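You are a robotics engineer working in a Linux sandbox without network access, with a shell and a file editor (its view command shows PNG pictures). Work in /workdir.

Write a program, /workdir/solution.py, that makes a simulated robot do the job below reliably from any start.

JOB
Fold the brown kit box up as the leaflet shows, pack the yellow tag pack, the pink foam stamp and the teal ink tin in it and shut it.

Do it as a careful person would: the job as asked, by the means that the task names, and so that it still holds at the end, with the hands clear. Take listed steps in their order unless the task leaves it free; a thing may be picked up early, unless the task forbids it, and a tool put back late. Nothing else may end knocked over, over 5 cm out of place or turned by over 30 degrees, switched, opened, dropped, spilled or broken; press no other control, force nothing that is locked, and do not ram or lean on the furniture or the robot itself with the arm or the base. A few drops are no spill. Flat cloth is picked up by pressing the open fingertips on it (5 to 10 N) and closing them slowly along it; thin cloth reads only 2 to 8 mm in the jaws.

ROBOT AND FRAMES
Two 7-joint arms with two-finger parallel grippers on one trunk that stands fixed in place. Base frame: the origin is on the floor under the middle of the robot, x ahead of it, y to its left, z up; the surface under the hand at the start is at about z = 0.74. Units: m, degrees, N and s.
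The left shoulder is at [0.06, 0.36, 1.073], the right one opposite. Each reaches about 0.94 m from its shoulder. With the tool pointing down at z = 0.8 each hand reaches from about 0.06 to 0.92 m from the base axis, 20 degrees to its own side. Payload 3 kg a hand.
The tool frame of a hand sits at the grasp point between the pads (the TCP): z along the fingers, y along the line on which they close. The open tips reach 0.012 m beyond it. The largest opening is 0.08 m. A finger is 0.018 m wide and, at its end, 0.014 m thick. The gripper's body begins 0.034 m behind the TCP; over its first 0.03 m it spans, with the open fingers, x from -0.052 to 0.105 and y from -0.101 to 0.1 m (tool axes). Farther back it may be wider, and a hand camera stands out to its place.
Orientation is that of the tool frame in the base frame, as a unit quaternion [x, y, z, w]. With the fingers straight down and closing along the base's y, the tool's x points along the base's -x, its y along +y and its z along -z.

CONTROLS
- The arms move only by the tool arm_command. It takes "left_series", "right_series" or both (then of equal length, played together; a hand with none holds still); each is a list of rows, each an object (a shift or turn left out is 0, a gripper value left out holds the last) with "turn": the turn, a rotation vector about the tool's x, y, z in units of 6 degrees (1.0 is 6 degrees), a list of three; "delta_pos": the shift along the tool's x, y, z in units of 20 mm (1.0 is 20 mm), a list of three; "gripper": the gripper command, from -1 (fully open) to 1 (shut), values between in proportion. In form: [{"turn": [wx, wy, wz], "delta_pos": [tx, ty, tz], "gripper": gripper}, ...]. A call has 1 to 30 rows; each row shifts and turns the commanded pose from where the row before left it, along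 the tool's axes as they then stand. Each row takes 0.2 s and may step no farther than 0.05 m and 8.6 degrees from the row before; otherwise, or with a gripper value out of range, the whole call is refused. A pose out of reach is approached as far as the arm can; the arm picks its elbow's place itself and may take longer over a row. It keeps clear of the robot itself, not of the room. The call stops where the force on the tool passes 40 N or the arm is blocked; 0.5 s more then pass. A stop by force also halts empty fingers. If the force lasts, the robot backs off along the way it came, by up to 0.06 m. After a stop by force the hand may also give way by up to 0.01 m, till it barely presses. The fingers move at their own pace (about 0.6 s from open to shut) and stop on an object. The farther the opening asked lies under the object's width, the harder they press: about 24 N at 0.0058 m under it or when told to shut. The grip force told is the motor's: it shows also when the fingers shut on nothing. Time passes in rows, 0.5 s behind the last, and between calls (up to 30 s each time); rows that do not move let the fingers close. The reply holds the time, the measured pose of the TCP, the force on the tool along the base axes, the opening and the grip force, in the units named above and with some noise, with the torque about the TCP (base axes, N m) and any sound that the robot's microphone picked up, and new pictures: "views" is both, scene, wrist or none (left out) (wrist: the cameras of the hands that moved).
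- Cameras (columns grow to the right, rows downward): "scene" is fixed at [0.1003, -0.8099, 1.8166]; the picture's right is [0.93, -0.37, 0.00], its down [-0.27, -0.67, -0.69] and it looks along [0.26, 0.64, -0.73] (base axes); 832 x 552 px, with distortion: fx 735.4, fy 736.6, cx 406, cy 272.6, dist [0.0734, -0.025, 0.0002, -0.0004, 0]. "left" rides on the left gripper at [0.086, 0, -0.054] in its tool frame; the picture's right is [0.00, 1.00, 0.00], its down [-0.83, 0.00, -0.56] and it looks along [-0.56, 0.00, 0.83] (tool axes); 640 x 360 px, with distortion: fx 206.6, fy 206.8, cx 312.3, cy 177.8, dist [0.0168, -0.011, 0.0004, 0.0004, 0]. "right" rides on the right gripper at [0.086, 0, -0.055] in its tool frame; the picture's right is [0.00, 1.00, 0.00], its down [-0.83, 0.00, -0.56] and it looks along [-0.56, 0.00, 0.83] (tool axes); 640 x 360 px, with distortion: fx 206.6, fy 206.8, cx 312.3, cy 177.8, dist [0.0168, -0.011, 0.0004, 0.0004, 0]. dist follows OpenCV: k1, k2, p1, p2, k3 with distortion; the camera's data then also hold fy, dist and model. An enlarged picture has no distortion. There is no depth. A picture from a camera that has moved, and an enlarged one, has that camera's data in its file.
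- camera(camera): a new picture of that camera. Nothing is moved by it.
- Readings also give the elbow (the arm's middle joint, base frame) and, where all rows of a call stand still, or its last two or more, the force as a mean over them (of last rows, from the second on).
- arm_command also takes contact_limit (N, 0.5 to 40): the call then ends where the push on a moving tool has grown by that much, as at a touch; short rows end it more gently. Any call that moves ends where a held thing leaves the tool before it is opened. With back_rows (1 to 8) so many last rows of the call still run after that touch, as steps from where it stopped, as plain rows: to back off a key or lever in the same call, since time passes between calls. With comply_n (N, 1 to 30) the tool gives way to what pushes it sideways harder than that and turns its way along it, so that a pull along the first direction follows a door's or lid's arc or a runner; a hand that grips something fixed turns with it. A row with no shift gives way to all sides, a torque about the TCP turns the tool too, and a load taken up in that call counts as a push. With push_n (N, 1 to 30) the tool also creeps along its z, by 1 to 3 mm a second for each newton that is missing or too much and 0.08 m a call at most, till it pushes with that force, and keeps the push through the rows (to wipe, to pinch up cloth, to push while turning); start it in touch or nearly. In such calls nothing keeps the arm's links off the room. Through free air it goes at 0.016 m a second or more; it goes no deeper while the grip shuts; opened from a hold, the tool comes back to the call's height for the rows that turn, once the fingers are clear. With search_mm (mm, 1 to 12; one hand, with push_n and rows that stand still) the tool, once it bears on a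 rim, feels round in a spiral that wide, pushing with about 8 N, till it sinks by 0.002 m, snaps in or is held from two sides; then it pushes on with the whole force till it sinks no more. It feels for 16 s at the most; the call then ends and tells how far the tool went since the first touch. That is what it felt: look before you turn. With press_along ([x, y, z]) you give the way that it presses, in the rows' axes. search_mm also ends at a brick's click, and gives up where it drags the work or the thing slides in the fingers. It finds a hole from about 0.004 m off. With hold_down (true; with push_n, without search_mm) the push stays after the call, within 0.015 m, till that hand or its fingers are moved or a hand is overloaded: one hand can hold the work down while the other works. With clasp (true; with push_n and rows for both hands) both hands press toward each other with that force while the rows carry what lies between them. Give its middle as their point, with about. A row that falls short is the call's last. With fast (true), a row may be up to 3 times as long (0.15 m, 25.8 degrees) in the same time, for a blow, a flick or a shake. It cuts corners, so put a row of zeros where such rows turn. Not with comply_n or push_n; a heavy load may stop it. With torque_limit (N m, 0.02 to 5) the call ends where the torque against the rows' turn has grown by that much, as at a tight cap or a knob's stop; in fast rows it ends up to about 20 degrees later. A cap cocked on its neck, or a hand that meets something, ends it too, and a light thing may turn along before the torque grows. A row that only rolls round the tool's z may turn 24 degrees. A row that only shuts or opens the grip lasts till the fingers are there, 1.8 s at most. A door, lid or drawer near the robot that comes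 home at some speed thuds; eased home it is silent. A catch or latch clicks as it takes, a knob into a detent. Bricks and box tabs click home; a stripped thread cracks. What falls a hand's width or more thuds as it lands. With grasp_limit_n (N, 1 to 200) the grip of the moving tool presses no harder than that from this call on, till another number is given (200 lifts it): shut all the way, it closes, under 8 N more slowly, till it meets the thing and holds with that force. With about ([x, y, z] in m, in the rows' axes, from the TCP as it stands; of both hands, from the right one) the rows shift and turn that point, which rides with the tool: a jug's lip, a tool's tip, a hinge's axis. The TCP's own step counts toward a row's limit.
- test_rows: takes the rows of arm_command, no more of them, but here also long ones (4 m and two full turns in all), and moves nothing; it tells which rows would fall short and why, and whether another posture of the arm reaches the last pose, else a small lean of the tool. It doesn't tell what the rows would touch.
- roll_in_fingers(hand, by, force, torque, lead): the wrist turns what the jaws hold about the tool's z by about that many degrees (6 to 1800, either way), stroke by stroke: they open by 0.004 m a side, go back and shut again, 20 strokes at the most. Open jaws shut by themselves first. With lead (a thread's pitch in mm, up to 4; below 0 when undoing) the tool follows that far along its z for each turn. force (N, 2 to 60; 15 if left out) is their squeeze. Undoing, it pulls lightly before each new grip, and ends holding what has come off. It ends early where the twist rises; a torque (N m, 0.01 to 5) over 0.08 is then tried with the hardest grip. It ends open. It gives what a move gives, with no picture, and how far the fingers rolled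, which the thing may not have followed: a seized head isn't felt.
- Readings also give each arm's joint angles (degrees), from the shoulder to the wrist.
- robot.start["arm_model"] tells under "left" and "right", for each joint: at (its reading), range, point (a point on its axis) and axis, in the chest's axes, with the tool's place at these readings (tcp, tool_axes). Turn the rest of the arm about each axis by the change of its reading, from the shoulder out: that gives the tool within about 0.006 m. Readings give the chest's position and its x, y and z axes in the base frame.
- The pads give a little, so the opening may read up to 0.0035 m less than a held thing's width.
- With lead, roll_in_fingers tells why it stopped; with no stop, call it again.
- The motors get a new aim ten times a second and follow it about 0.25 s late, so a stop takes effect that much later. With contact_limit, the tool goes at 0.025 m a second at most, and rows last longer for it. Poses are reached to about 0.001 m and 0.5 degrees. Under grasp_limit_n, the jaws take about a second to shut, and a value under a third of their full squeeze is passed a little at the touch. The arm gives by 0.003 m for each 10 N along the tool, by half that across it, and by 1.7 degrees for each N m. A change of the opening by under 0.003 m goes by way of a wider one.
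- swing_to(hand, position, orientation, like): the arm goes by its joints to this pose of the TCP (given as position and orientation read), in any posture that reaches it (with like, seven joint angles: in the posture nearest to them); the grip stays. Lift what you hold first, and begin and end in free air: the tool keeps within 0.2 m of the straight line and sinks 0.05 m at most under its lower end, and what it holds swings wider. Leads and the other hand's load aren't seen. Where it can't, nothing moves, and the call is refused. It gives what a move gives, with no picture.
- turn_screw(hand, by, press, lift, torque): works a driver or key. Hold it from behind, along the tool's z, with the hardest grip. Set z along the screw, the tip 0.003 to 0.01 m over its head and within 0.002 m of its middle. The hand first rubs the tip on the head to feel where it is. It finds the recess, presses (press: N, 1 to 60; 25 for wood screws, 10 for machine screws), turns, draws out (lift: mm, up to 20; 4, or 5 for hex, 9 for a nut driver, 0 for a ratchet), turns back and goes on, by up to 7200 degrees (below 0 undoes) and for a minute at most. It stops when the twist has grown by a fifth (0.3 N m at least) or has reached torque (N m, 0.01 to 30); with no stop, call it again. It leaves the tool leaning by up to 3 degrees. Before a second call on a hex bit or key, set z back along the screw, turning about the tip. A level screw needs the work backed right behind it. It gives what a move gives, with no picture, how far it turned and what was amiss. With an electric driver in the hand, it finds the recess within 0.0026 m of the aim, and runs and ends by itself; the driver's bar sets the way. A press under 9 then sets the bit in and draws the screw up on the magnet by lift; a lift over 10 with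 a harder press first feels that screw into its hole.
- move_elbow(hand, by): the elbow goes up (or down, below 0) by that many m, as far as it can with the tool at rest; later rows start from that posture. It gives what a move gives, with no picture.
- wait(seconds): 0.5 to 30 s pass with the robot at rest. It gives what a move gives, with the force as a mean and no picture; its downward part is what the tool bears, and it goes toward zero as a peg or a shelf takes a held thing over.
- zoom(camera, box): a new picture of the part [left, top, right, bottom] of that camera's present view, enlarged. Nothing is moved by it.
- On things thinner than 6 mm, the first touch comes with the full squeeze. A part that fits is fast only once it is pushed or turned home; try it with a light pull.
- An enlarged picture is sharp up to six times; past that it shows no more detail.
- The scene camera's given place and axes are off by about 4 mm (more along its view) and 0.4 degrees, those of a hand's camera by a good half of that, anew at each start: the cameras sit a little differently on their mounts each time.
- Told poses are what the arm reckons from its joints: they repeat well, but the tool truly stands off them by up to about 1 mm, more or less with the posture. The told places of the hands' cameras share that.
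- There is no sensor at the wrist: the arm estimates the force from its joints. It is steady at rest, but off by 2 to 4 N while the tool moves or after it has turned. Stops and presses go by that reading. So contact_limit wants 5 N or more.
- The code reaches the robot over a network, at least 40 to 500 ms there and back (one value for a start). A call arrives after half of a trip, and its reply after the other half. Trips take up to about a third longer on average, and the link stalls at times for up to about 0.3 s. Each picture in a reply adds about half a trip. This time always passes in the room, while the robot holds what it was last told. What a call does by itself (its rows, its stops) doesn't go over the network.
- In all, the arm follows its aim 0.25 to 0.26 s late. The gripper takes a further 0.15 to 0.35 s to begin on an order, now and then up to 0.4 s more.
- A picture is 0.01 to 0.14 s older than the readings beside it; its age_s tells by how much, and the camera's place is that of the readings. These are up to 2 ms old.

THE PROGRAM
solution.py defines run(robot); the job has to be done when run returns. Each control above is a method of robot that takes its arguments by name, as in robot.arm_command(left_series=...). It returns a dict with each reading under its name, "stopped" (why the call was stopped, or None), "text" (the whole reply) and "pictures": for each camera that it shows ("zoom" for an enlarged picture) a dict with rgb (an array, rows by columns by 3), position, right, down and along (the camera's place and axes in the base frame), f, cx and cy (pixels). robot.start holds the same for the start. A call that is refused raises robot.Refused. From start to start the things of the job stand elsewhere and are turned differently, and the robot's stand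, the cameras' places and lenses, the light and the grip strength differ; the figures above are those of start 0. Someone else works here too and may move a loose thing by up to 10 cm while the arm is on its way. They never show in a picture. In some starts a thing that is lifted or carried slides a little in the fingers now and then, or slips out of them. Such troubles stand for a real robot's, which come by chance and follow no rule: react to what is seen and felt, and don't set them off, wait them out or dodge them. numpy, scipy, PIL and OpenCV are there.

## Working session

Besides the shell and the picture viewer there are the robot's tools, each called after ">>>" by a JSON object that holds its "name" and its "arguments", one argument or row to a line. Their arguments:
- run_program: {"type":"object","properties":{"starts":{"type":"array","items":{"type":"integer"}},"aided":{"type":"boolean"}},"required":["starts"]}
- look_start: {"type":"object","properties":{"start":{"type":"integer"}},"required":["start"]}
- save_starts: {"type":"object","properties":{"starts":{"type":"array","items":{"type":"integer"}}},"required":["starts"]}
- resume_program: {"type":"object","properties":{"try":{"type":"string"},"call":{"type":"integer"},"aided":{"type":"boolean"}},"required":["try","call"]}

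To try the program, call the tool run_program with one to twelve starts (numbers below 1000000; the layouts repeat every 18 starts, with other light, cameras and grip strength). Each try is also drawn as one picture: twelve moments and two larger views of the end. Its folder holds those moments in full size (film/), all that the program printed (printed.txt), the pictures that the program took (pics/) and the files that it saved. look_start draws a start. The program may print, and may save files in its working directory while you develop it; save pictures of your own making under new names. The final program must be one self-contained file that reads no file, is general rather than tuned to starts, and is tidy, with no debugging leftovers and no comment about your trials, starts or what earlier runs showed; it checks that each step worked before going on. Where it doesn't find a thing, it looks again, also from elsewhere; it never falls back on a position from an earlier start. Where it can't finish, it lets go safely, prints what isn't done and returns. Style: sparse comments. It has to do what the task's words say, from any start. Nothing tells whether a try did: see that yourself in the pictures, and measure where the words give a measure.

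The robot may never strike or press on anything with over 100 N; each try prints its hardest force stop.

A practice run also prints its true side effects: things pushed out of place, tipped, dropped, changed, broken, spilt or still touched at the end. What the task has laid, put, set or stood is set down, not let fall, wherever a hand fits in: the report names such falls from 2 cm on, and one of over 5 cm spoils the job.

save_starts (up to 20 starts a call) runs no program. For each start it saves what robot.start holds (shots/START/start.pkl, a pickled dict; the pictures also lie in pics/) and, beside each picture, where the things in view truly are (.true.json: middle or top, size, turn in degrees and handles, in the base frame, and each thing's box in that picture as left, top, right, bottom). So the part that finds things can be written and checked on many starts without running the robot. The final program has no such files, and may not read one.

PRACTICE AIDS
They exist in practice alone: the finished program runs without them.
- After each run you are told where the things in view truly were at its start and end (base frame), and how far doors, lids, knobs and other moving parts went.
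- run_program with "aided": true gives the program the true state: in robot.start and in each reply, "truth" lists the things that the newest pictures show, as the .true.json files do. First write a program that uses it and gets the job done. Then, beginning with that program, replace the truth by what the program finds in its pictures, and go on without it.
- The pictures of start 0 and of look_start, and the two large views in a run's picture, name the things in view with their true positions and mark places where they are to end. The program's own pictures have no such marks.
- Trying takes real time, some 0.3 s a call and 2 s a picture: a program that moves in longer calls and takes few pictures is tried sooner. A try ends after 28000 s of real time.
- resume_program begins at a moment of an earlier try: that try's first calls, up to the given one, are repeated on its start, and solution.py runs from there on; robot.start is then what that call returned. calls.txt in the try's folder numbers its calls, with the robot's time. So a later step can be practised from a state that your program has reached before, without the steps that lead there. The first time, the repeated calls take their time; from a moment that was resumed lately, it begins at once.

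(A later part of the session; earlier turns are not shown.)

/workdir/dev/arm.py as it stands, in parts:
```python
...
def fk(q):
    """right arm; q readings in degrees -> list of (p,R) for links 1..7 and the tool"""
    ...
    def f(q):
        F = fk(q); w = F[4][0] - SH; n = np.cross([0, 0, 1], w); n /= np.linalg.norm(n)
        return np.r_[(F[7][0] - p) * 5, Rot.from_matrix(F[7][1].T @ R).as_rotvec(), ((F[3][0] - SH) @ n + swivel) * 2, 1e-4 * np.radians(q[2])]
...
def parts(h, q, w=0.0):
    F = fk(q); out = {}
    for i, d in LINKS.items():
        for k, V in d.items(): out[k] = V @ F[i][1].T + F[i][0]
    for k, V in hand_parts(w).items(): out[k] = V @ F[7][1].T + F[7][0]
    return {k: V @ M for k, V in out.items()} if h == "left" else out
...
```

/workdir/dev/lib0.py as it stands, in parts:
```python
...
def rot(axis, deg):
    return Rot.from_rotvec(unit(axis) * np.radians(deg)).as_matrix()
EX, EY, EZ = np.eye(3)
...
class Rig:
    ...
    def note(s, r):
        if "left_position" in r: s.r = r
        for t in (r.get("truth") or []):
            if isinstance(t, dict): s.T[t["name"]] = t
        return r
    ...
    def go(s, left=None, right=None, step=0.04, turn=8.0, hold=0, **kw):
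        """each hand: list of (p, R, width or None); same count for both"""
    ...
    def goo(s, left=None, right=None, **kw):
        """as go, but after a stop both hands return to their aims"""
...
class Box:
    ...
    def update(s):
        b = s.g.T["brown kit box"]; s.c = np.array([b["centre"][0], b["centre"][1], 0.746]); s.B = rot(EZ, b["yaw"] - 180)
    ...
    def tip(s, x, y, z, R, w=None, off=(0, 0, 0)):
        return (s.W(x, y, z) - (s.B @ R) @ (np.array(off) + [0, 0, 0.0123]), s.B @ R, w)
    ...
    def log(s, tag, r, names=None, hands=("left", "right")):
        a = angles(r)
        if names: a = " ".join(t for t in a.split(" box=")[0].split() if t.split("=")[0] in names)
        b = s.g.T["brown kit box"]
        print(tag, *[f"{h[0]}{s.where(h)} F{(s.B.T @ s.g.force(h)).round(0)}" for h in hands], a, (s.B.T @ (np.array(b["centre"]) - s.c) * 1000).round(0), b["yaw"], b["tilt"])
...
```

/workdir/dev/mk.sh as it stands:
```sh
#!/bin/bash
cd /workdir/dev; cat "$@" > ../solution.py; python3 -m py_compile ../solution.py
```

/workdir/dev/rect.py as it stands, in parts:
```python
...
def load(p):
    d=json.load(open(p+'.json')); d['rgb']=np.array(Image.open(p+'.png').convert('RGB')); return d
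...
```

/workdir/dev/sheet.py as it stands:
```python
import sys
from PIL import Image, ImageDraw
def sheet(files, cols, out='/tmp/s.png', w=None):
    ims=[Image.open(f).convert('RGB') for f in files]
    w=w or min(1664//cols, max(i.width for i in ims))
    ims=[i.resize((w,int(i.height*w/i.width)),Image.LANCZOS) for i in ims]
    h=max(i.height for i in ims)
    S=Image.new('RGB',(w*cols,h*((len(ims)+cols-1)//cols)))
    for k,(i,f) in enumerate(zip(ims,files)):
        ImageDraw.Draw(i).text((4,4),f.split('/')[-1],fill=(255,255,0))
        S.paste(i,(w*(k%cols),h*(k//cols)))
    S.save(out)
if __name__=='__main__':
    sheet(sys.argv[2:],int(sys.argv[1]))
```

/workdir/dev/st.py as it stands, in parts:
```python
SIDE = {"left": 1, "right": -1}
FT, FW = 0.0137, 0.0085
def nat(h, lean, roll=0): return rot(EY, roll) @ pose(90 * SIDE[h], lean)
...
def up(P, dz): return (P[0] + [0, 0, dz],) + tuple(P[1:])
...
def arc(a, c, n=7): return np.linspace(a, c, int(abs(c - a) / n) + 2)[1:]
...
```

```bash
cd /workdir; ls start0/pics runs/024_start2 runs/024_start2/pics runs/024_start2/film; cat runs/024_start2/calls.txt; cat runs/024_start2/printed.txt | cut -c1-200
```

```text
runs/024_start2:
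calls.txt
film
film.png
pics
printed.txt
solution.py

runs/024_start2/film:
00_0s.png
01_5s.png
02_11s.png
03_17s.png
04_21s.png
05_29s.png
06_37s.png
07_43s.png
08_50s.png
09_59s.png
10_62s.png
11_62s.png

runs/024_start2/pics:
000_left.json
000_left.png
000_right.json
000_right.png
000_scene.json
000_scene.png
006_left.json
006_left.png
006_right.json
006_right.png
006_scene.json
006_scene.png
012_left.json
012_left.png
012_scene.json
012_scene.png
019_left.json
019_left.png
019_scene.json
019_scene.png
032_left.json
032_left.png
032_right.json
032_right.png
032_scene.json
032_scene.png

start0/pics:
000_left.json
000_left.png
000_right.json
000_right.png
000_scene.json
000_scene.png
1 3.3 s arm_command
2 5.3 s arm_command
3 6.8 s arm_command
4 9.6 s arm_command
5 10.8 s arm_command
6 14.0 s arm_command
7 15.7 s arm_command
8 16.7 s arm_command
9 19.1 s arm_command
10 20.7 s arm_command
11 22.7 s arm_command
12 25.5 s arm_command
13 29.4 s arm_command
14 35.0 s wait
15 36.8 s arm_command
16 39.7 s arm_command
17 40.5 s arm_command
18 42.9 s arm_command
19 44.3 s arm_command
20 46.8 s arm_command
21 50.2 s arm_command
22 53.6 s arm_command
23 59.1 s wait
24 60.9 s arm_command
25 62.3 s arm_command
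down l[103.2 156.1   1.4] F[-0. -0.  2.] r[ 147.  -245.2    1.6] F[ 1.  1. -1.]  [0. 0. 1.] 180.0 0
pushed l[ 17.6 156.3   1.8] F[1. 1. 1.] r[  59.8 -244.9    2. ] F[ 1.  2. -1.]  [-80.  -4.   1.] 180.0 0
seesaw l[114.2  10.6  20.2] F[-2. -0.  2.] r[-85.7 -13.8   6.2] F[ 4.  3. 16.] Ls=0 Rs=-4 Lfe=0 Rfe=0 [0. 0. 8.] 180.0 4
[[0.558, -0.05, 0.762]]
in l[103.2  11.4  17.5] F[ 2. -0.  2.] r[-86.  -13.7   6.1] F[ 2.  2. 17.] Ls=0 Rs=-4 Lfe=0 Rfe=0 [0. 0. 8.] 180.0 3
hold l[102.4  11.8  16.8] F[2. 2. 0.] r[-85.3 -13.4   5.8] F[-8.  0. 26.] Ls=15 Rs=0 Lfe=0 Rfe=0 [0. 1. 1.] -180.0 0
45 l[90.2 11.6 45.2] F[ 3.  2. -1.] r[-85.2 -13.3   5.8] F[-5. -0. 25.] Ls=45 Rs=0 Lfe=0 Rfe=0 [0. 1. 1.] -180.0 0
top l[25.6 13.8 49.4] F[0. 0. 6.] r[-85.  -13.2   5.8] F[-6. -0. 24.] Ls=134 Rs=0 Lfe=-0 Rfe=0 [1. 1. 1.] -180.0 0
back l[73.1 11.2 58.2] F[-2.  1.  2.] r[-84.4 -13.1   6. ] F[-5.  1. 24.] Ls=78 Rs=0 Lfe=-1 Rfe=0 [1. 1. 1.] -180.0 0
pin l[71.4 14.1 17.6] F[-0.  3. 18.] r[-85.1 -14.    6. ] F[-4.  0. 24.] Ls=78 Rs=0 Lfe=-1 Rfe=0 [0. 0. 1.] -180.0 0
in l[71.4 14.1 17.5] F[ 1.  4. 20.] r[-104.8  -12.5    5.9] F[-4.  3.  5.] Ls=78 Rs=0 Lfe=-1 Rfe=0 [0. 0. 1.] -180.0 0
45 l[71.7 14.1 17.5] F[ 2.  2. 20.] r[-92.7 -10.9  46. ] F[-6.  2.  2.] Ls=78 Rs=41 Lfe=-1 Rfe=0 [ 1. -0.  1.] -180.0 0
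top l[71.8 14.1 17.5] F[ 0.  2. 20.] r[-26.4 -13.3  48.6] F[-3.  3.  6.] Ls=78 Rs=134 Lfe=-1 Rfe=0 [ 1. -0.  1.] -180.0 0
back l[71.8 14.  17.5] F[ 1.  1. 19.] r[-74.3 -11.5  58.1] F[0. 2. 3.] Ls=78 Rs=78 Lfe=-1 Rfe=0 [ 1. -0.  1.] -180.0 0
end l[ 71.1  14.3 110.5] F[-1.  1. -1.] r[-74.6 -11.4 128.5] F[2. 3. 4.] Ls=78 Rs=77 Lfe=-1 Rfe=0 [-1.  1.  1.] -179.0 0
[-12.4, 35.0, 45.9, 126.1, -73.5, 12.7, 0.2] [87.0, 5.1, -30.7, 146.4, 125.9, -2.7, -163.0] 62.3
```

View /workdir/start0/pics/000_scene.png

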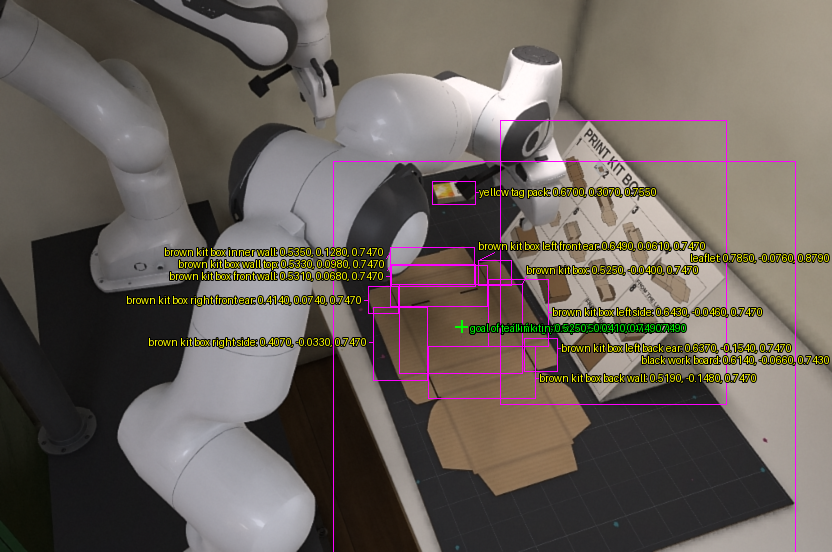

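```bash
cd /workdir/dev; python3 sheet.py 2 ../runs/024_start2/film/10_62s.png ../runs/024_start2/film/11_62s.png ../runs/024_start2/pics/032_left.png ../runs/024_start2/pics/032_right.png; ls ../runs/002_start1/pics ../runs/003_start3/pics ../pics | head -60
```

```text
../pics:

../runs/002_start1/pics:
000_left.json
000_left.png
000_right.json
000_right.png
000_scene.json
000_scene.png
001_zoom.json
001_zoom.png
002_zoom.json
002_zoom.png
003_zoom.json
003_zoom.png
004_zoom.json
004_zoom.png
005_zoom.json
005_zoom.png

../runs/003_start3/pics:
000_left.json
000_left.png
000_right.json
000_right.png
000_scene.json
000_scene.png
001_left.json
001_left.png
001_right.json
001_right.png
001_scene.json
001_scene.png
002_zoom.json
002_zoom.png
003_zoom.json
003_zoom.png
004_zoom.json
004_zoom.png
005_zoom.json
005_zoom.png
006_left.json
006_left.png
006_right.json
006_right.png
006_scene.json
006_scene.png
007_zoom.json
007_zoom.png
008_left.json
008_left.png
008_scene.json
008_scene.png
009_zoom.json
009_zoom.png
010_right.json
010_right.png
```

View /tmp/s.png

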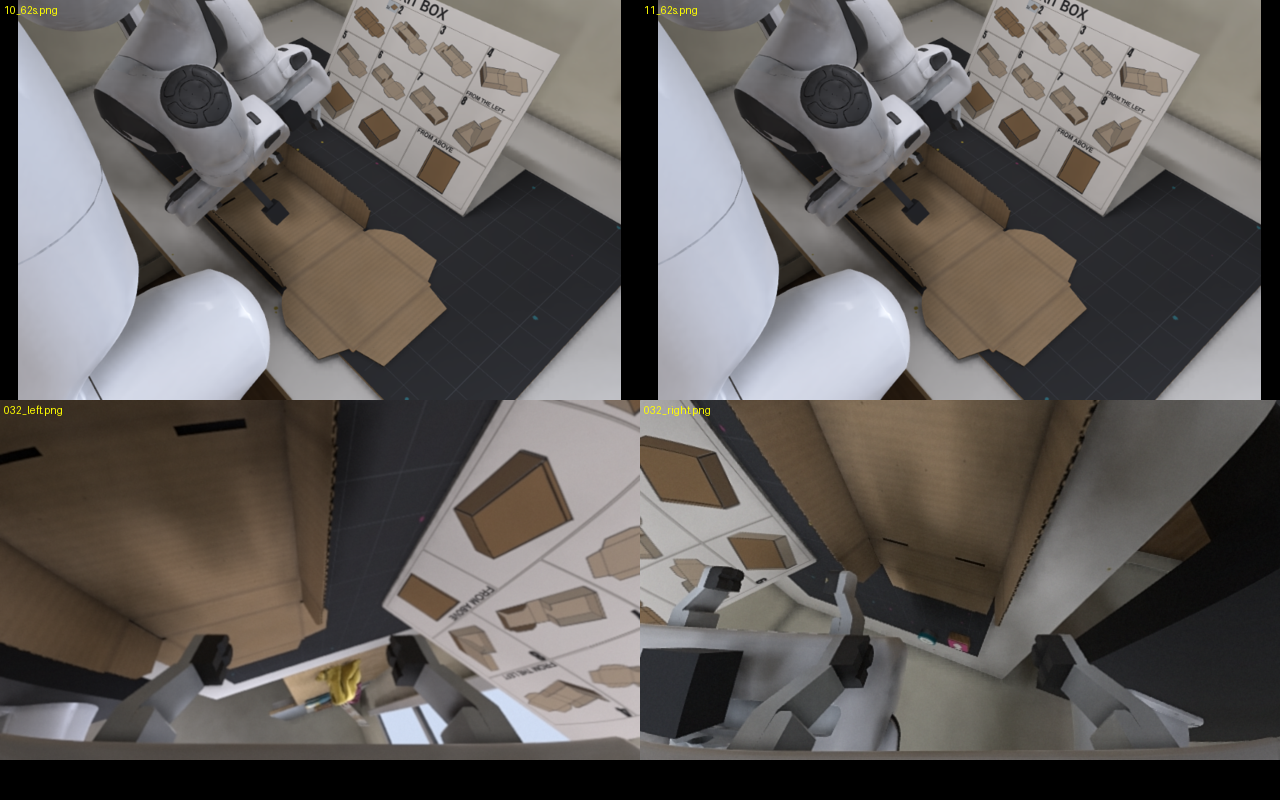

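```bash
cd /workdir/dev; python3 sheet.py 3 ../runs/002_start1/pics/00[1-5]_zoom.png
```

```text
(no output)
```

View /tmp/s.png

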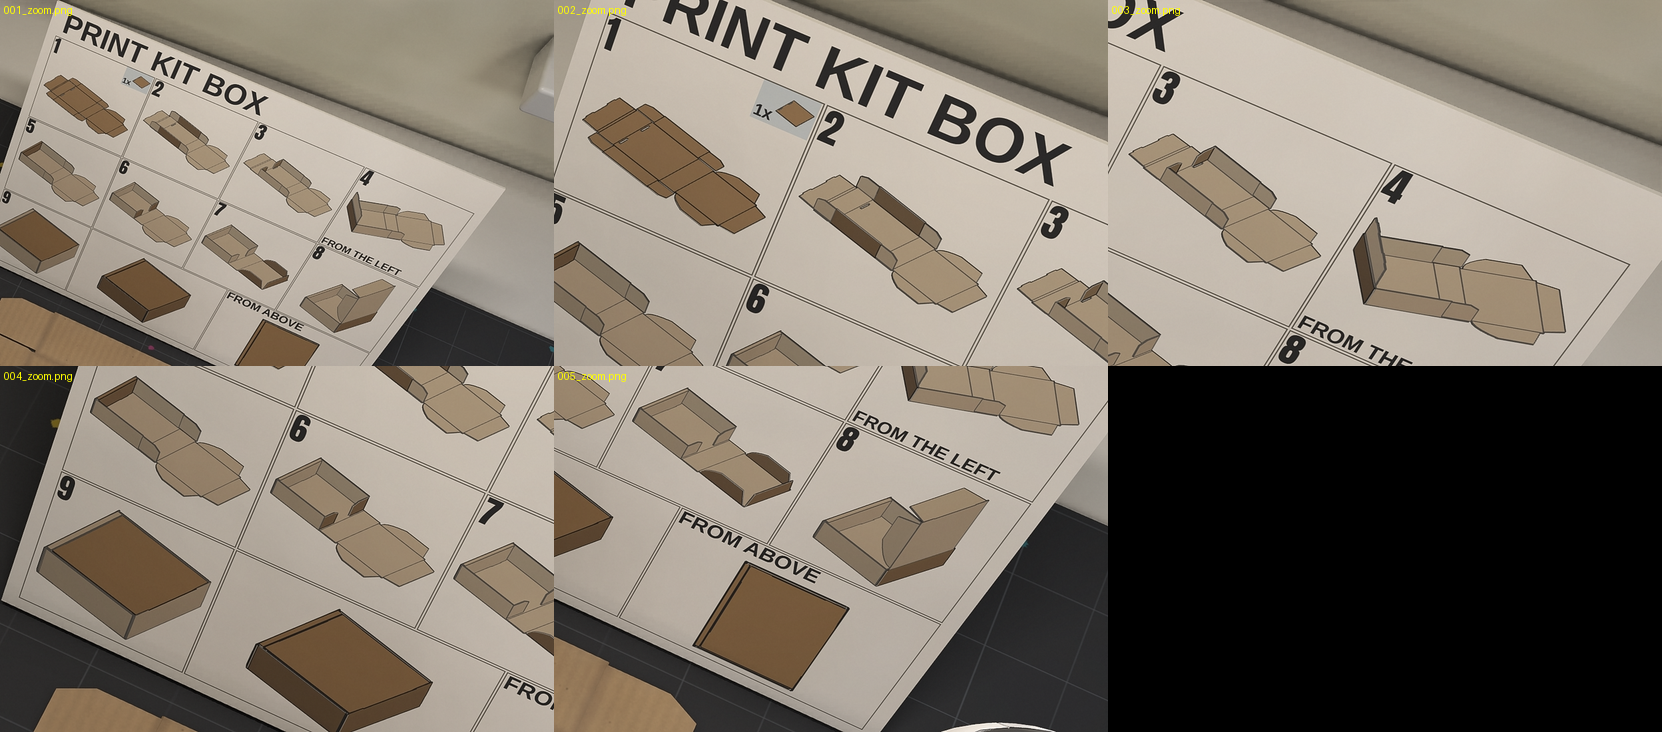

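```bash
cd /workdir/dev; cat >> st.py <<'EOF'
XS = 0.0914
def pinch(b, h, sg, Y, z=0.03, w=None, lean=12, out=0.0): return b.tip(sg * (XS + out), Y, z, nat(h, lean), w)
def ear_pose(b, h, sg, th, z=0.028, rc=0.045, gap=0.0):
    e = SIDE[h]; t = np.radians(th)
    u, n = np.array([-sg * np.sin(t), e * np.cos(t)]), np.array([sg * np.cos(t), e * np.sin(t)])
    p = np.array([sg * XS, e * 0.078]) + rc * u + (FT * abs(n[0]) + FW * abs(n[1]) + 0.0015 + gap) * n
    return b.tip(p[0], p[1], z, nat(h, 15), 0.0)
def ear(g, b, h, sg, top=145, Y=0.04, N=None):
    o = "right" if h == "left" else "left"; Y = -SIDE[h] * Y
    pre = ear_pose(b, h, sg, 0, gap=0.018)
    g.go(**{o: pinch(b, o, sg, Y, 0.09, 0.05, out=0.006), h: up(pre, 0.06)})
    g.go(**{o: pinch(b, o, sg, Y, 0.03, 0.05, out=0.006), h: pre})
    r = g.go(**{o: [pinch(b, o, sg, Y, 0.03, 0.0, out=0.003), pinch(b, o, sg, Y, 0.03, 0.0)]}, hold=3); b.log("pinch", r, N)
    r = g.goo(**{o: pinch(b, o, sg, Y, 0.026), h: ear_pose(b, h, sg, 0, gap=0.003)}, step=0.005); b.log("press", r, N)
    r = g.goo(**{h: [ear_pose(b, h, sg, t) for t in arc(0, top, 10)]}, step=0.015); b.log("top", r, N)
    r = g.note(g.robot.wait(seconds=4))
    r = g.goo(**{h: [ear_pose(b, h, sg, t) for t in arc(top, 70, 15)]}, step=0.02, views="both"); b.log("back", r, N)
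    print(r[o + "_width"], r[o + "_finger_force"])
EOF
cat > m.py <<'EOF'
def run(robot):
    g = Rig(robot); b = Box(g); N = ["Ls", "Rs", "Lfe", "Rfe", "Fw"]
    ear(g, b, "left", -1, N=N)
    r = g.go(right=pinch(b, "right", -1, -0.04, 0.03, 0.05), hold=3)
    r = g.go(left=up(g.cmd["left"], 0.06), right=up(g.cmd["right"], 0.06), views="both"); b.log("free", r, N)
    b.update()
    ear(g, b, "left", 1, N=N)
    r = g.go(left=up(g.cmd["left"], 0.06), views="both"); b.log("free", r, N)
    print(r["left_joint angles"], r["right_joint angles"], r["time"])
EOF
./mk.sh lib0.py st.py m.py
```

```text
(no output)
```

>>> {"name": "resume_program", "arguments": {
  "try": "024_start2",
  "call": 25,
  "aided": true
}}

```text
start 2: the program ran to its end; ended at 106 s after 19 calls; force stops 0; side effects: kit box left side is still touched; picture: runs/025_start2/film.png
truly, at the start (base frame, m): brown kit box middle [0.521, -0.045, 0.747], turned 180.0 degrees; yellow tag pack middle [0.678, 0.225, 0.755], turned 147.0 degrees; brown kit box inside top [0.521, -0.047, 0.749], turned 180.0 degrees; pink foam stamp middle [0.391, 0.297, 0.756], turned -85.0 degrees; teal ink tin middle [0.472, 0.339, 0.756], turned -29.0 degrees; brown kit box right side middle [0.402, -0.045, 0.747], turned to 0.0 degrees (shut 90.0, open 0.0); brown kit box back wall middle [0.52, -0.153, 0.747], turned to -0.0 degrees (shut 90.0, open 0.0); brown kit box right back ear middle [0.402, -0.152, 0.747], turned to 0.0 degrees (shut 90.0, open 0.0); brown kit box front wall middle [0.521, 0.063, 0.747], turned to -0.0 degrees (shut 90.0, open 0.0); black work board middle [0.611, -0.067, 0.743], turned -90.0 degrees; brown kit box right front ear middle [0.403, 0.063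, 0.747], turned to -0.0 degrees (shut 90.0, open 0.0); brown kit box left side middle [0.639, -0.045, 0.747], turned to 0.0 degrees (shut 90.0, open 0.0); brown kit box wall top middle [0.521, 0.093, 0.747], turned to -0.0 degrees (shut 90.0, open 0.0); brown kit box left back ear middle [0.638, -0.153, 0.747], turned to 0.0 degrees (shut 90.0, open 0.0); brown kit box lid middle [0.52, -0.256, 0.747], turned to 0.0 degrees (shut 90.0, open 0.0); brown kit box inner wall middle [0.521, 0.123, 0.747], turned to -0.0 degrees (shut 90.0, open 0.0)
truly, at the end (base frame, m): brown kit box middle [0.421, -0.108, 0.747], turned -167.0 degrees; yellow tag pack middle [0.678, 0.225, 0.755], turned 147.0 degrees; brown kit box inside top [0.421, -0.109, 0.749], turned -167.0 degrees; pink foam stamp middle [0.392, 0.297, 0.756], turned -85.0 degrees; teal ink tin middle [0.472, 0.339, 0.756], turned -29.0 degrees; brown kit box left side middle [0.531, -0.082, 0.763], turned to 34.9 degrees (shut 90.0, open 0.0); black work board middle [0.611, -0.067, 0.743], turned -90.0 degrees; brown kit box left front ear middle [0.507, 0.022, 0.762], turned to -1.6 degrees (shut 90.0, open 0.0); brown kit box left back ear middle [0.555, -0.187, 0.762], turned to -0.7 degrees (shut 90.0, open 0.0); brown kit box wall top middle [0.39, 0.027, 0.748], turned to -0.0 degrees (shut 90.0, open 0.0); brown kit box inner wall middle [0.383, 0.056, 0.748], turned to 0.0 degrees (shut 90.0, open 0.0); brown kit box front wall middle [0.396, -0.002, 0.748], turned to 0.2 degrees (shut 90.0, open 0.0); brown kit box back wall middle [0.445, -0.213, 0.747], turned to 0.0 degrees (shut 90.0, open 0.0); brown kit box right front ear middle [0.335, -0.044, 0.78], turned to 84.3 degrees (shut 90.0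, open 0.0); brown kit box right side middle [0.326, -0.129, 0.774], turned to 77.2 degrees (shut 90.0, open 0.0); brown kit box left lid wing middle [0.573, -0.293, 0.748], turned to 0.1 degrees (shut 90.0, open 0.0)
truly, parts that move: brown kit box right side turns from 90 (shut) to 0 (open) degrees: 0 at the start, -4.3 to 133.8 on the way, 77.2 at the end; brown kit box back wall turns from 90 (shut) to 0 (open) degrees: -0 at the start, -0.2 to 0.1 on the way, 0 at the end; brown kit box right back ear turns from 90 (shut) to 0 (open) degrees: 0 at the start, 0 to 1.4 on the way, -0 at the end; brown kit box front wall turns from 90 (shut) to 0 (open) degrees: -0 at the start, -0 to 0.9 on the way, 0.2 at the end; brown kit box right front ear turns from 90 (shut) to 0 (open) degrees: -0 at the start, -0 to 146.9 on the way, 84.3 at the end; brown kit box left side turns from 90 (shut) to 0 (open) degrees: 0 at the start, 0 to 134.6 on the way, 34.9 at the end; brown kit box wall top turns from 90 (shut) to 0 (open) degrees: -0 at the start, -0 to -0 on the way, -0 at the end; brown kit box left back ear turns from 90 (shut) to 0 (open) degrees: 0 at the start, -0.7 to 0 on the way, -0.7 at the end
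pinch l[-125.3  121.9   28.1] F[-2.  0.  1.] r[-91.1 -39.6  30.4] F[1. 2. 3.] Ls=78 Rs=90 Lfe=-1 Rfe=0 Fw=-0 [ 1. -0.  1.] -179.0 0
press l[-110.   122.4   28.3] F[-1. -0.  1.] r[-90.9 -39.6  30.3] F[-2.  1. 18.] Ls=78 Rs=90 Lfe=-1 Rfe=0 Fw=0 [ 1. -0.  1.] -179.0 0
top l[-51.2  50.1  28.8] F[-0.  2.  0.] r[-90.9 -39.5  30.3] F[-1. -0. 19.] Ls=78 Rs=90 Lfe=-1 Rfe=147 Fw=-0 [ 1. -0.  1.] -179.0 0
back l[-54.5 106.   28.6] F[-2.  0.  1.] r[-90.8 -39.4  30.2] F[-3. -0. 17.] Ls=78 Rs=90 Lfe=-1 Rfe=85 Fw=-0 [ 1. -0.  1.] -179.0 0
0.0025 40.8
free l[-54.5 105.9  88. ] F[-1. -0.  1.] r[-91.7 -40.1  89.6] F[-1.  2.  3.] Ls=78 Rs=78 Lfe=-1 Rfe=85 Fw=0 [ 1. -0.  1.] -179.0 0
STOPPED stopped in row 4 (left hand): the arm was blocked; the commanded pose is now the measured 
TEXT ['the left forearm leant on something, up to 5 N']
pinch l[126.  124.1  28.8] F[-1.  1.  1.] r[ 90.4 -39.1  31. ] F[2. 2. 3.] Ls=35 Rs=78 Lfe=-3 Fw=1 [11. -5.  2.] -176.0 0
TEXT ['the left forearm leant on something, up to 9 N']
press l[111.4 124.1  29.2] F[-0.  0.  2.] r[ 90.7 -38.9  27.6] F[1. 3. 2.] Ls=36 Rs=78 Lfe=-3 Fw=1 [  3. -10.   2.] -173.0 0
STOPPED stopped in row 3 (left hand): the arm was blocked (forearm on something outside); the comm
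top l[50.9 50.3 30.2] F[-2.  2.  1.] r[ 90.6 -38.9  27.8] F[2. 2. 4.] Ls=34 Rs=77 Lfe=-2 Rfe=84 Fw=0 [-22. -61.   2.] -167.0 0
back l[ 53.4 105.8  30.5] F[-1.  1.  1.] r[ 90.3 -38.9  28.2] F[1. 1. 3.] Ls=35 Rs=77 Lfe=-2 Rfe=84 Fw=0 [-21. -61.   1.] -167.0 0
0.0 28.7
free l[ 53.1 106.2  90.1] F[-1. -0.  1.] r[ 90.3 -38.9  28.1] F[0. 2. 4.] Ls=35 Rs=77 Lfe=-2 Rfe=84 Fw=0 [-21. -61.   2.] -167.0 0
[-36.6, 41.3, 62.5, 134.1, -51.2, 28.1, -25.3] [53.9, 31.4, -22.1, 126.3, 52.8, 27.0, -103.8] 106.4
```

View /workdir/runs/025_start2/film.png

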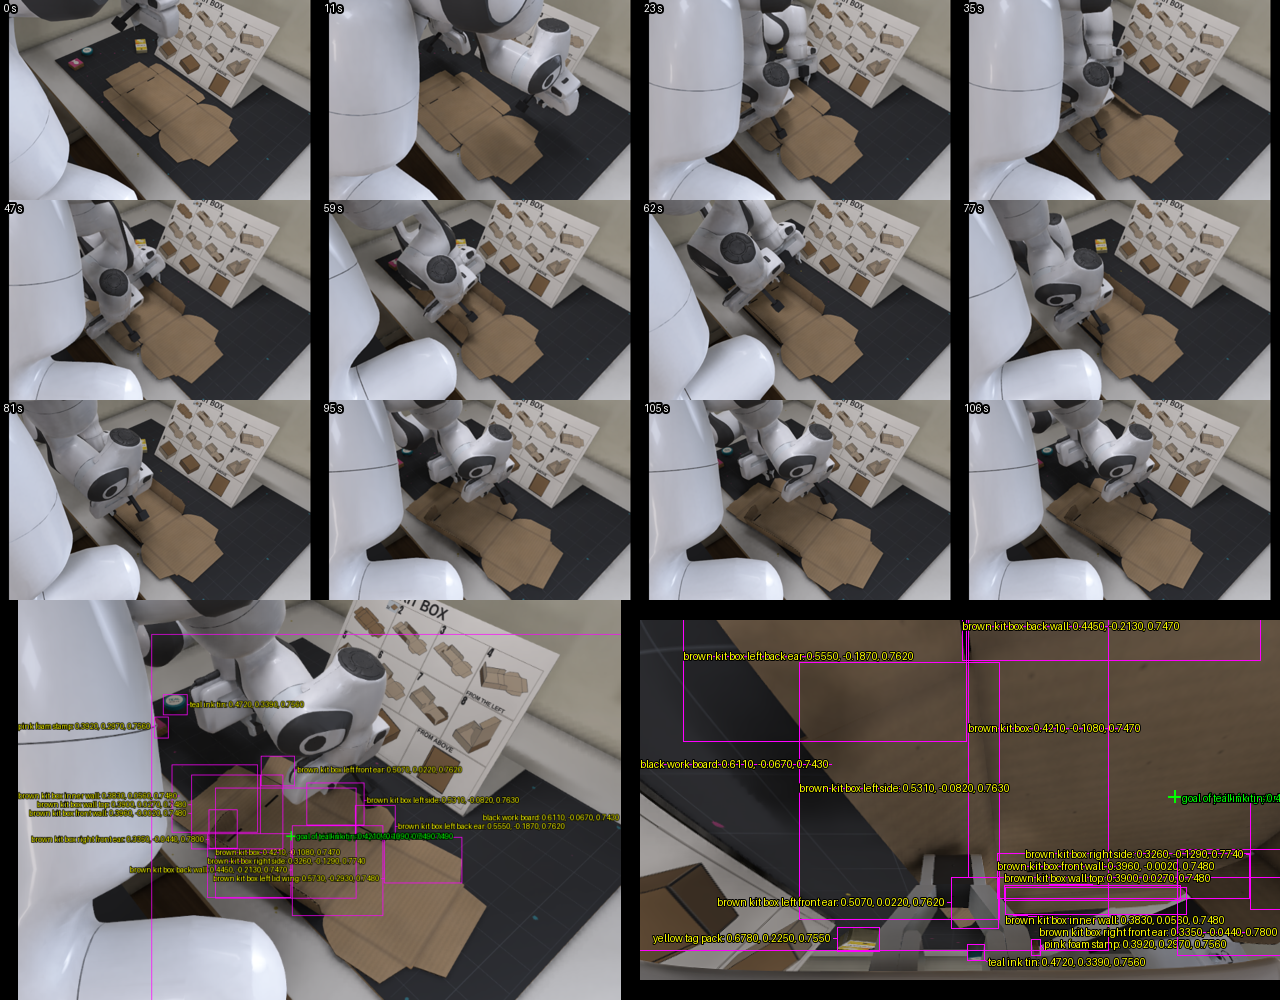

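```bash
cd /workdir; cat runs/025_start2/calls.txt | tail -22; ls runs/025_start2/pics runs/025_start2/film
```

```text
23 59.1 s wait
24 60.9 s arm_command
25 62.3 s arm_command
26 64.4 s arm_command
27 66.2 s arm_command
28 67.8 s arm_command
29 68.9 s arm_command
30 72.5 s arm_command
31 77.1 s wait
32 78.8 s arm_command
33 80.3 s arm_command
34 81.5 s arm_command
35 82.9 s arm_command
36 84.1 s arm_command
37 85.7 s arm_command
38 86.9 s arm_command
39 87.9 s arm_command
40 95.2 s arm_command
41 98.8 s arm_command
42 103.4 s wait
43 105.2 s arm_command
44 106.4 s arm_command
runs/025_start2/film:
00_0s.png
01_11s.png
02_23s.png
03_35s.png
04_47s.png
05_59s.png
06_62s.png
07_77s.png
08_81s.png
09_95s.png
10_105s.png
11_106s.png

runs/025_start2/pics:
036_left.json
036_left.png
036_right.json
036_right.png
036_scene.json
036_scene.png
045_left.json
045_left.png
045_scene.json
045_scene.png
047_left.json
047_left.png
047_right.json
047_right.png
047_scene.json
047_scene.png
059_left.json
059_left.png
059_scene.json
059_scene.png
060_left.json
060_left.png
060_scene.json
060_scene.png
```

```bash
cd /workdir/dev; cat > t.py <<'EOF'
from arm import *
import json
for q in ([-36.6, 41.3, 62.5, 134.1, -51.2, 28.1, -25.3],[-12.4, 35.0, 45.9, 126.1, -73.5, 12.7, 0.2]):
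    F=fk(q); print([ (M@f[0]).round(3).tolist() for f in F])
    for k,V in parts('left',q).items():
        if k[0]=='l': print(k, V[:,1].max().round(3), V[V[:,1].argmax()].round(3))
q=[53.9, 31.4, -22.1, 126.3, 52.8, 27.0, -103.8]; print([f[0].round(3).tolist() for f in fk(q)])
q=[87.0, 5.1, -30.7, 146.4, 125.9, -2.7, -163.0]; print([f[0].round(3).tolist() for f in fk(q)])
EOF
python3 t.py; python3 sheet.py 2 ../runs/025_start2/pics/047_right.png ../runs/025_start2/pics/047_scene.png ../shots/2/pics/000_left.png ../shots/2/pics/000_scene.png
```

```text
[[0.06, 0.36, 1.073], [0.06, 0.36, 1.073], [0.227, 0.484, 1.31], [0.294, 0.443, 1.285], [0.453, 0.192, 1.027], [0.453, 0.192, 1.027], [0.492, 0.116, 1.048], [0.492, 0.063, 0.848]]
l3 0.516 [0.19  0.516 1.254]
l4 0.563 [0.312 0.563 1.263]
l5a 0.401 [0.405 0.401 1.185]
l5b 0.283 [0.365 0.283 1.114]
l6 0.256 [0.482 0.256 1.036]
l7 0.146 [0.492 0.146 0.988]
[[0.06, 0.36, 1.073], [0.06, 0.36, 1.073], [0.237, 0.399, 1.332], [0.296, 0.351, 1.299], [0.461, 0.124, 1.025], [0.461, 0.124, 1.025], [0.452, 0.041, 1.054], [0.509, -0.03, 0.868]]
l3 0.448 [0.209 0.448 1.283]
l4 0.473 [0.307 0.473 1.281]
l5a 0.311 [0.408 0.311 1.206]
l5b 0.229 [0.352 0.229 1.095]
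l6 0.17 [0.421 0.17  1.022]
l7 0.065 [0.471 0.065 0.995]
[[0.06, -0.36, 1.073], [0.06, -0.36, 1.073], [0.157, -0.227, 1.343], [0.221, -0.193, 1.303], [0.447, -0.111, 0.993], [0.447, -0.111, 0.993], [0.533, -0.13, 0.988], [0.532, -0.087, 0.786]]
[[0.06, -0.36, 1.073], [0.06, -0.36, 1.073], [0.061, -0.332, 1.388], [0.107, -0.264, 1.381], [0.262, -0.055, 1.087], [0.262, -0.055, 1.087], [0.296, -0.134, 1.069], [0.363, -0.063, 0.886]]
```

View /tmp/s.png

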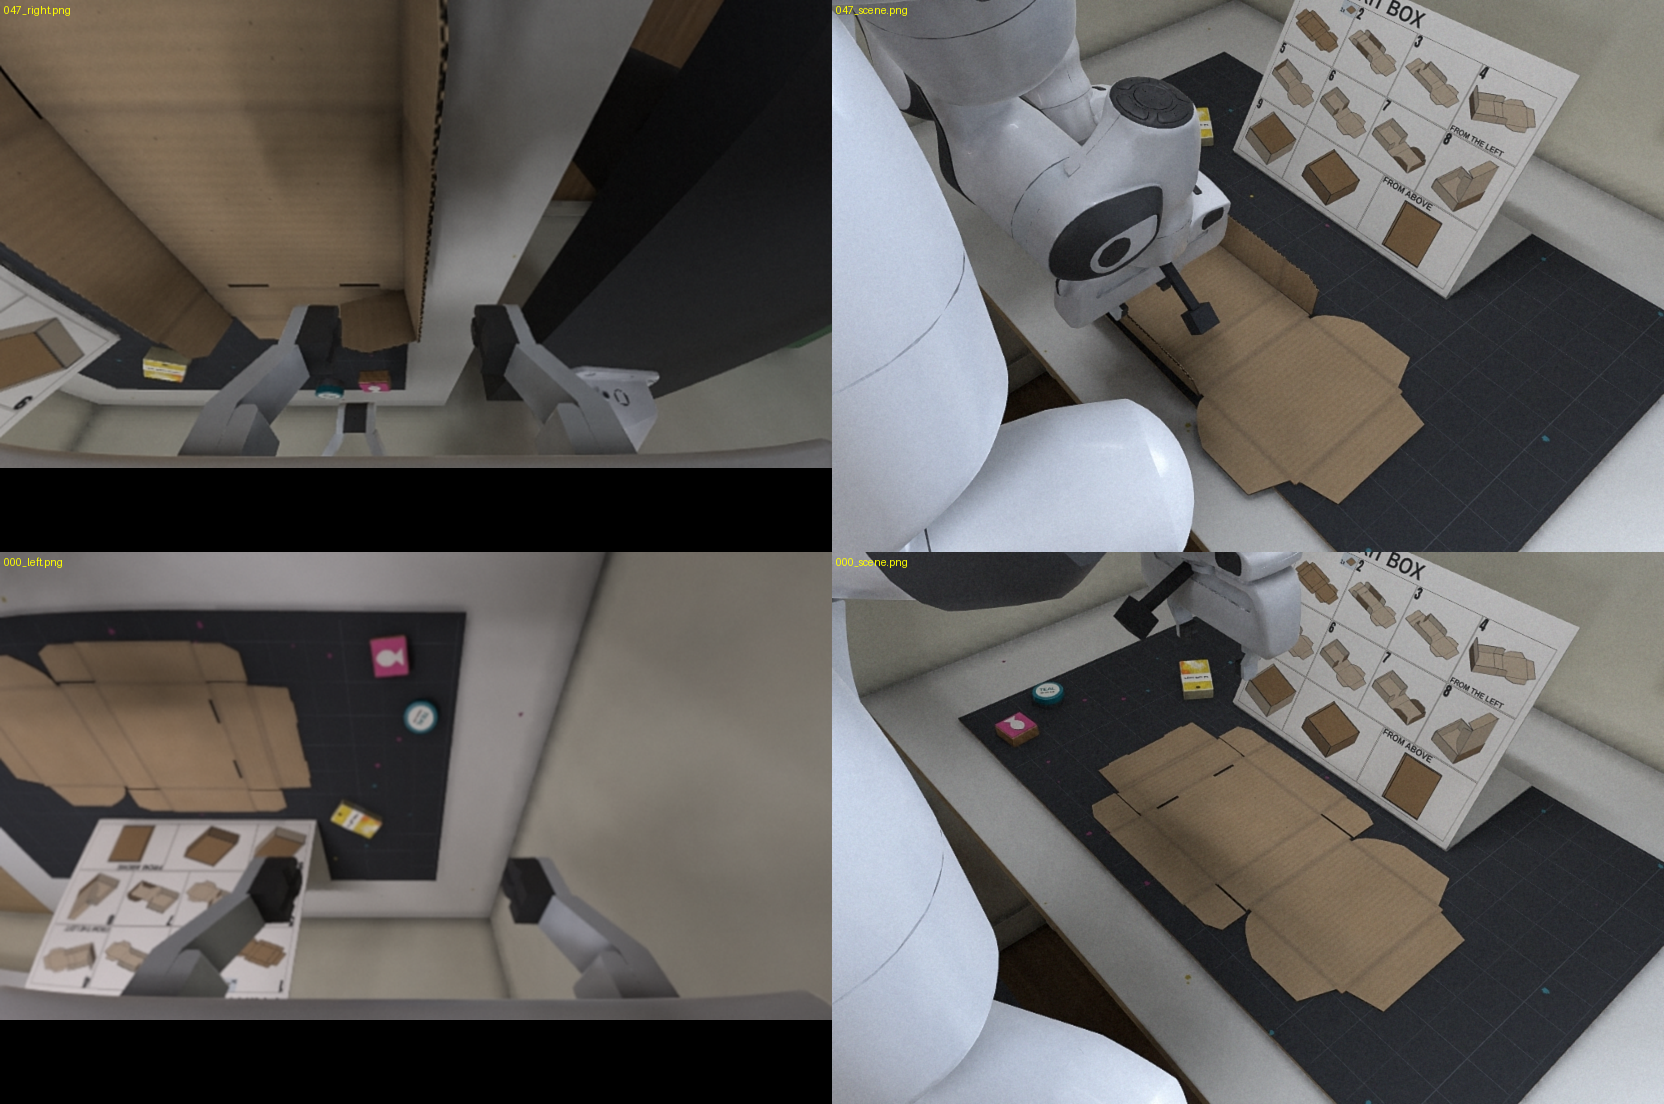

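```bash
cd /workdir/dev; cat > t.py <<'EOF'
import pickle, json, glob, numpy as np
np.set_printoptions(precision=3, suppress=True, linewidth=200)
from lib0 import rot, EZ
for n in range(18):
    s=pickle.load(open(f'../shots/{n}/start.pkl','rb'))
    T={}
    for f in glob.glob(f'../shots/{n}/pics/*.true.json'):
        d=json.load(open(f))
        for t in (d if isinstance(d,list) else d.get('things',d.get('truth'))): T[t['name']]=t
    b=T['brown kit box']; B=rot(EZ,b['yaw']-180); c=np.array(b['centre'])
    it=[(k.split()[-1],((B.T@(np.array(T[k]['centre'])-c))[:2]*1000).round().astype(int).tolist(), round((T[k]['yaw']-b['yaw'])%180)) for k in ('yellow tag pack','pink foam stamp','teal ink tin') if k in T]
    print(n,b['centre'][:2],round((b['yaw'])%360-180),it, np.array(s['left_position']), np.array(s['right_position']))
print(s.keys()); print(s['left_joint angles'], s['right_joint angles'])
EOF
python3 t.py
```

```text
0 [0.525, -0.04] -3 [('pack', [127, 354], 84), ('stamp', [-144, 225], 128), ('tin', [-30, 449], 107)] [0.3815 0.352  1.0172] [ 0.6264 -0.0041  0.9863]
1 [0.665, 0.022] -3 [('pack', [146, 325], 43), ('stamp', [-48, 292], 55), ('tin', [-166, 275], 173)] [0.5557 0.3595 1.0399] [ 0.5924 -0.1274  1.0162]
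2 [0.521, -0.045] 0 [('pack', [157, 270], 147), ('stamp', [-130, 342], 95), ('tin', [-49, 384], 151)] [0.416  0.3161 1.0882] [ 0.4798 -0.0691  1.0386]
3 [0.609, -0.034] 3 [('pack', [68, 314], 96), ('stamp', [-43, 254], 78), ('tin', [-50, 331], 94)] [0.573  0.367  1.0132] [ 0.4086 -0.0419  1.0645]
4 [0.574, 0.065] 2 [('pack', [15, 256], 77), ('stamp', [128, 288], 74), ('tin', [32, 414], 76)] [0.4239 0.4204 1.0658] [0.6018 0.0219 0.9932]
5 [0.581, -0.086] 6 [('pack', [85, 311], 74), ('stamp', [-52, 301], 22), ('tin', [-58, 451], 91)] [0.5299 0.3123 1.0463] [ 0.5636 -0.1367  1.0406]
6 [0.546, 0.02] 5 [('pack', [85, 248], 174), ('stamp', [-1, 383], 7), ('tin', [-102, 350], 104)] [0.4171 0.3736 0.998 ] [0.4838 0.031  0.986 ]
7 [0.548, 0.038] -6 [('pack', [96, 339], 32), ('stamp', [-96, 301], 114), ('tin', [39, 243], 73)] [0.4764 0.354  0.9927] [ 0.4783 -0.0811  1.0593]
8 [0.654, -0.009] 10 [('pack', [109, 378], 176), ('stamp', [-136, 305], 96), ('tin', [-151, 184], 168)] [0.5076 0.3486 0.9809] [ 0.5445 -0.1207  1.0882]
9 [0.653, -0.051] -2 [('pack', [-109, 376], 47), ('stamp', [-49, 251], 106), ('tin', [50, 238], 93)] [0.534  0.4082 1.0125] [ 0.6122 -0.1149  1.0324]
10 [0.601, -0.076] 7 [('pack', [85, 363], 148), ('stamp', [-159, 305], 66), ('tin', [-101, 412], 85)] [0.4655 0.4149 1.0127] [ 0.6344 -0.133   0.9919]
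11 [0.598, -0.098] 5 [('pack', [-89, 285], 147), ('stamp', [151, 278], 85), ('tin', [33, 243], 92)] [0.5086 0.3012 1.0448] [ 0.6046 -0.165   1.0441]
12 [0.642, -0.054] 2 [('pack', [24, 250], 17), ('stamp', [71, 409], 113), ('tin', [-107, 307], 50)] [0.4491 0.3784 1.0554] [ 0.6045 -0.1649  1.0052]
13 [0.537, 0.011] 3 [('pack', [134, 303], 85), ('stamp', [-47, 242], 83), ('tin', [30, 349], 168)] [0.3491 0.3373 1.0855] [ 0.4098 -0.0306  1.0882]
14 [0.689, 0.049] 3 [('pack', [13, 335], 64), ('stamp', [-45, 423], 33), ('tin', [126, 210], 171)] [0.4634 0.3928 1.0824] [0.5324 0.0173 1.0044]
15 [0.628, -0.027] 9 [('pack', [130, 333], 33), ('stamp', [-64, 239], 171), ('tin', [100, 234], 11)] [0.435  0.3232 1.0066] [ 0.6018 -0.1008  1.0527]
16 [0.727, -0.003] -5 [('pack', [3, 250], 134), ('stamp', [36, 455], 96), ('tin', [-63, 449], 131)] [0.5457 0.416  1.0454] [ 0.6125 -0.0442  1.0042]
17 [0.57, -0.037] -1 [('pack', [81, 377], 59), ('stamp', [-15, 248], 85), ('tin', [106, 265], 120)] [0.5621 0.4085 1.017 ] [ 0.6417 -0.1828  1.0695]
dict_keys(['stopped', 'text', 'time', 'left_position', 'left_orientation', 'left_force', 'left_wrist_torque', 'left_width', 'left_finger_force', 'left_joint angles', 'left_elbow', 'right_position', 'right_orientation', 'right_force', 'right_wrist_torque', 'right_width', 'right_finger_force', 'right_joint angles', 'right_elbow', 'chest position', 'chest axes', 'pictures', 'arm_model'])
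[-6.7, -3.6, 1.2, 131.4, 0.1, 52.3, -5.5] [12.9, 10.5, 4.3, 105.3, -0.8, 64.3, 17.5]
```

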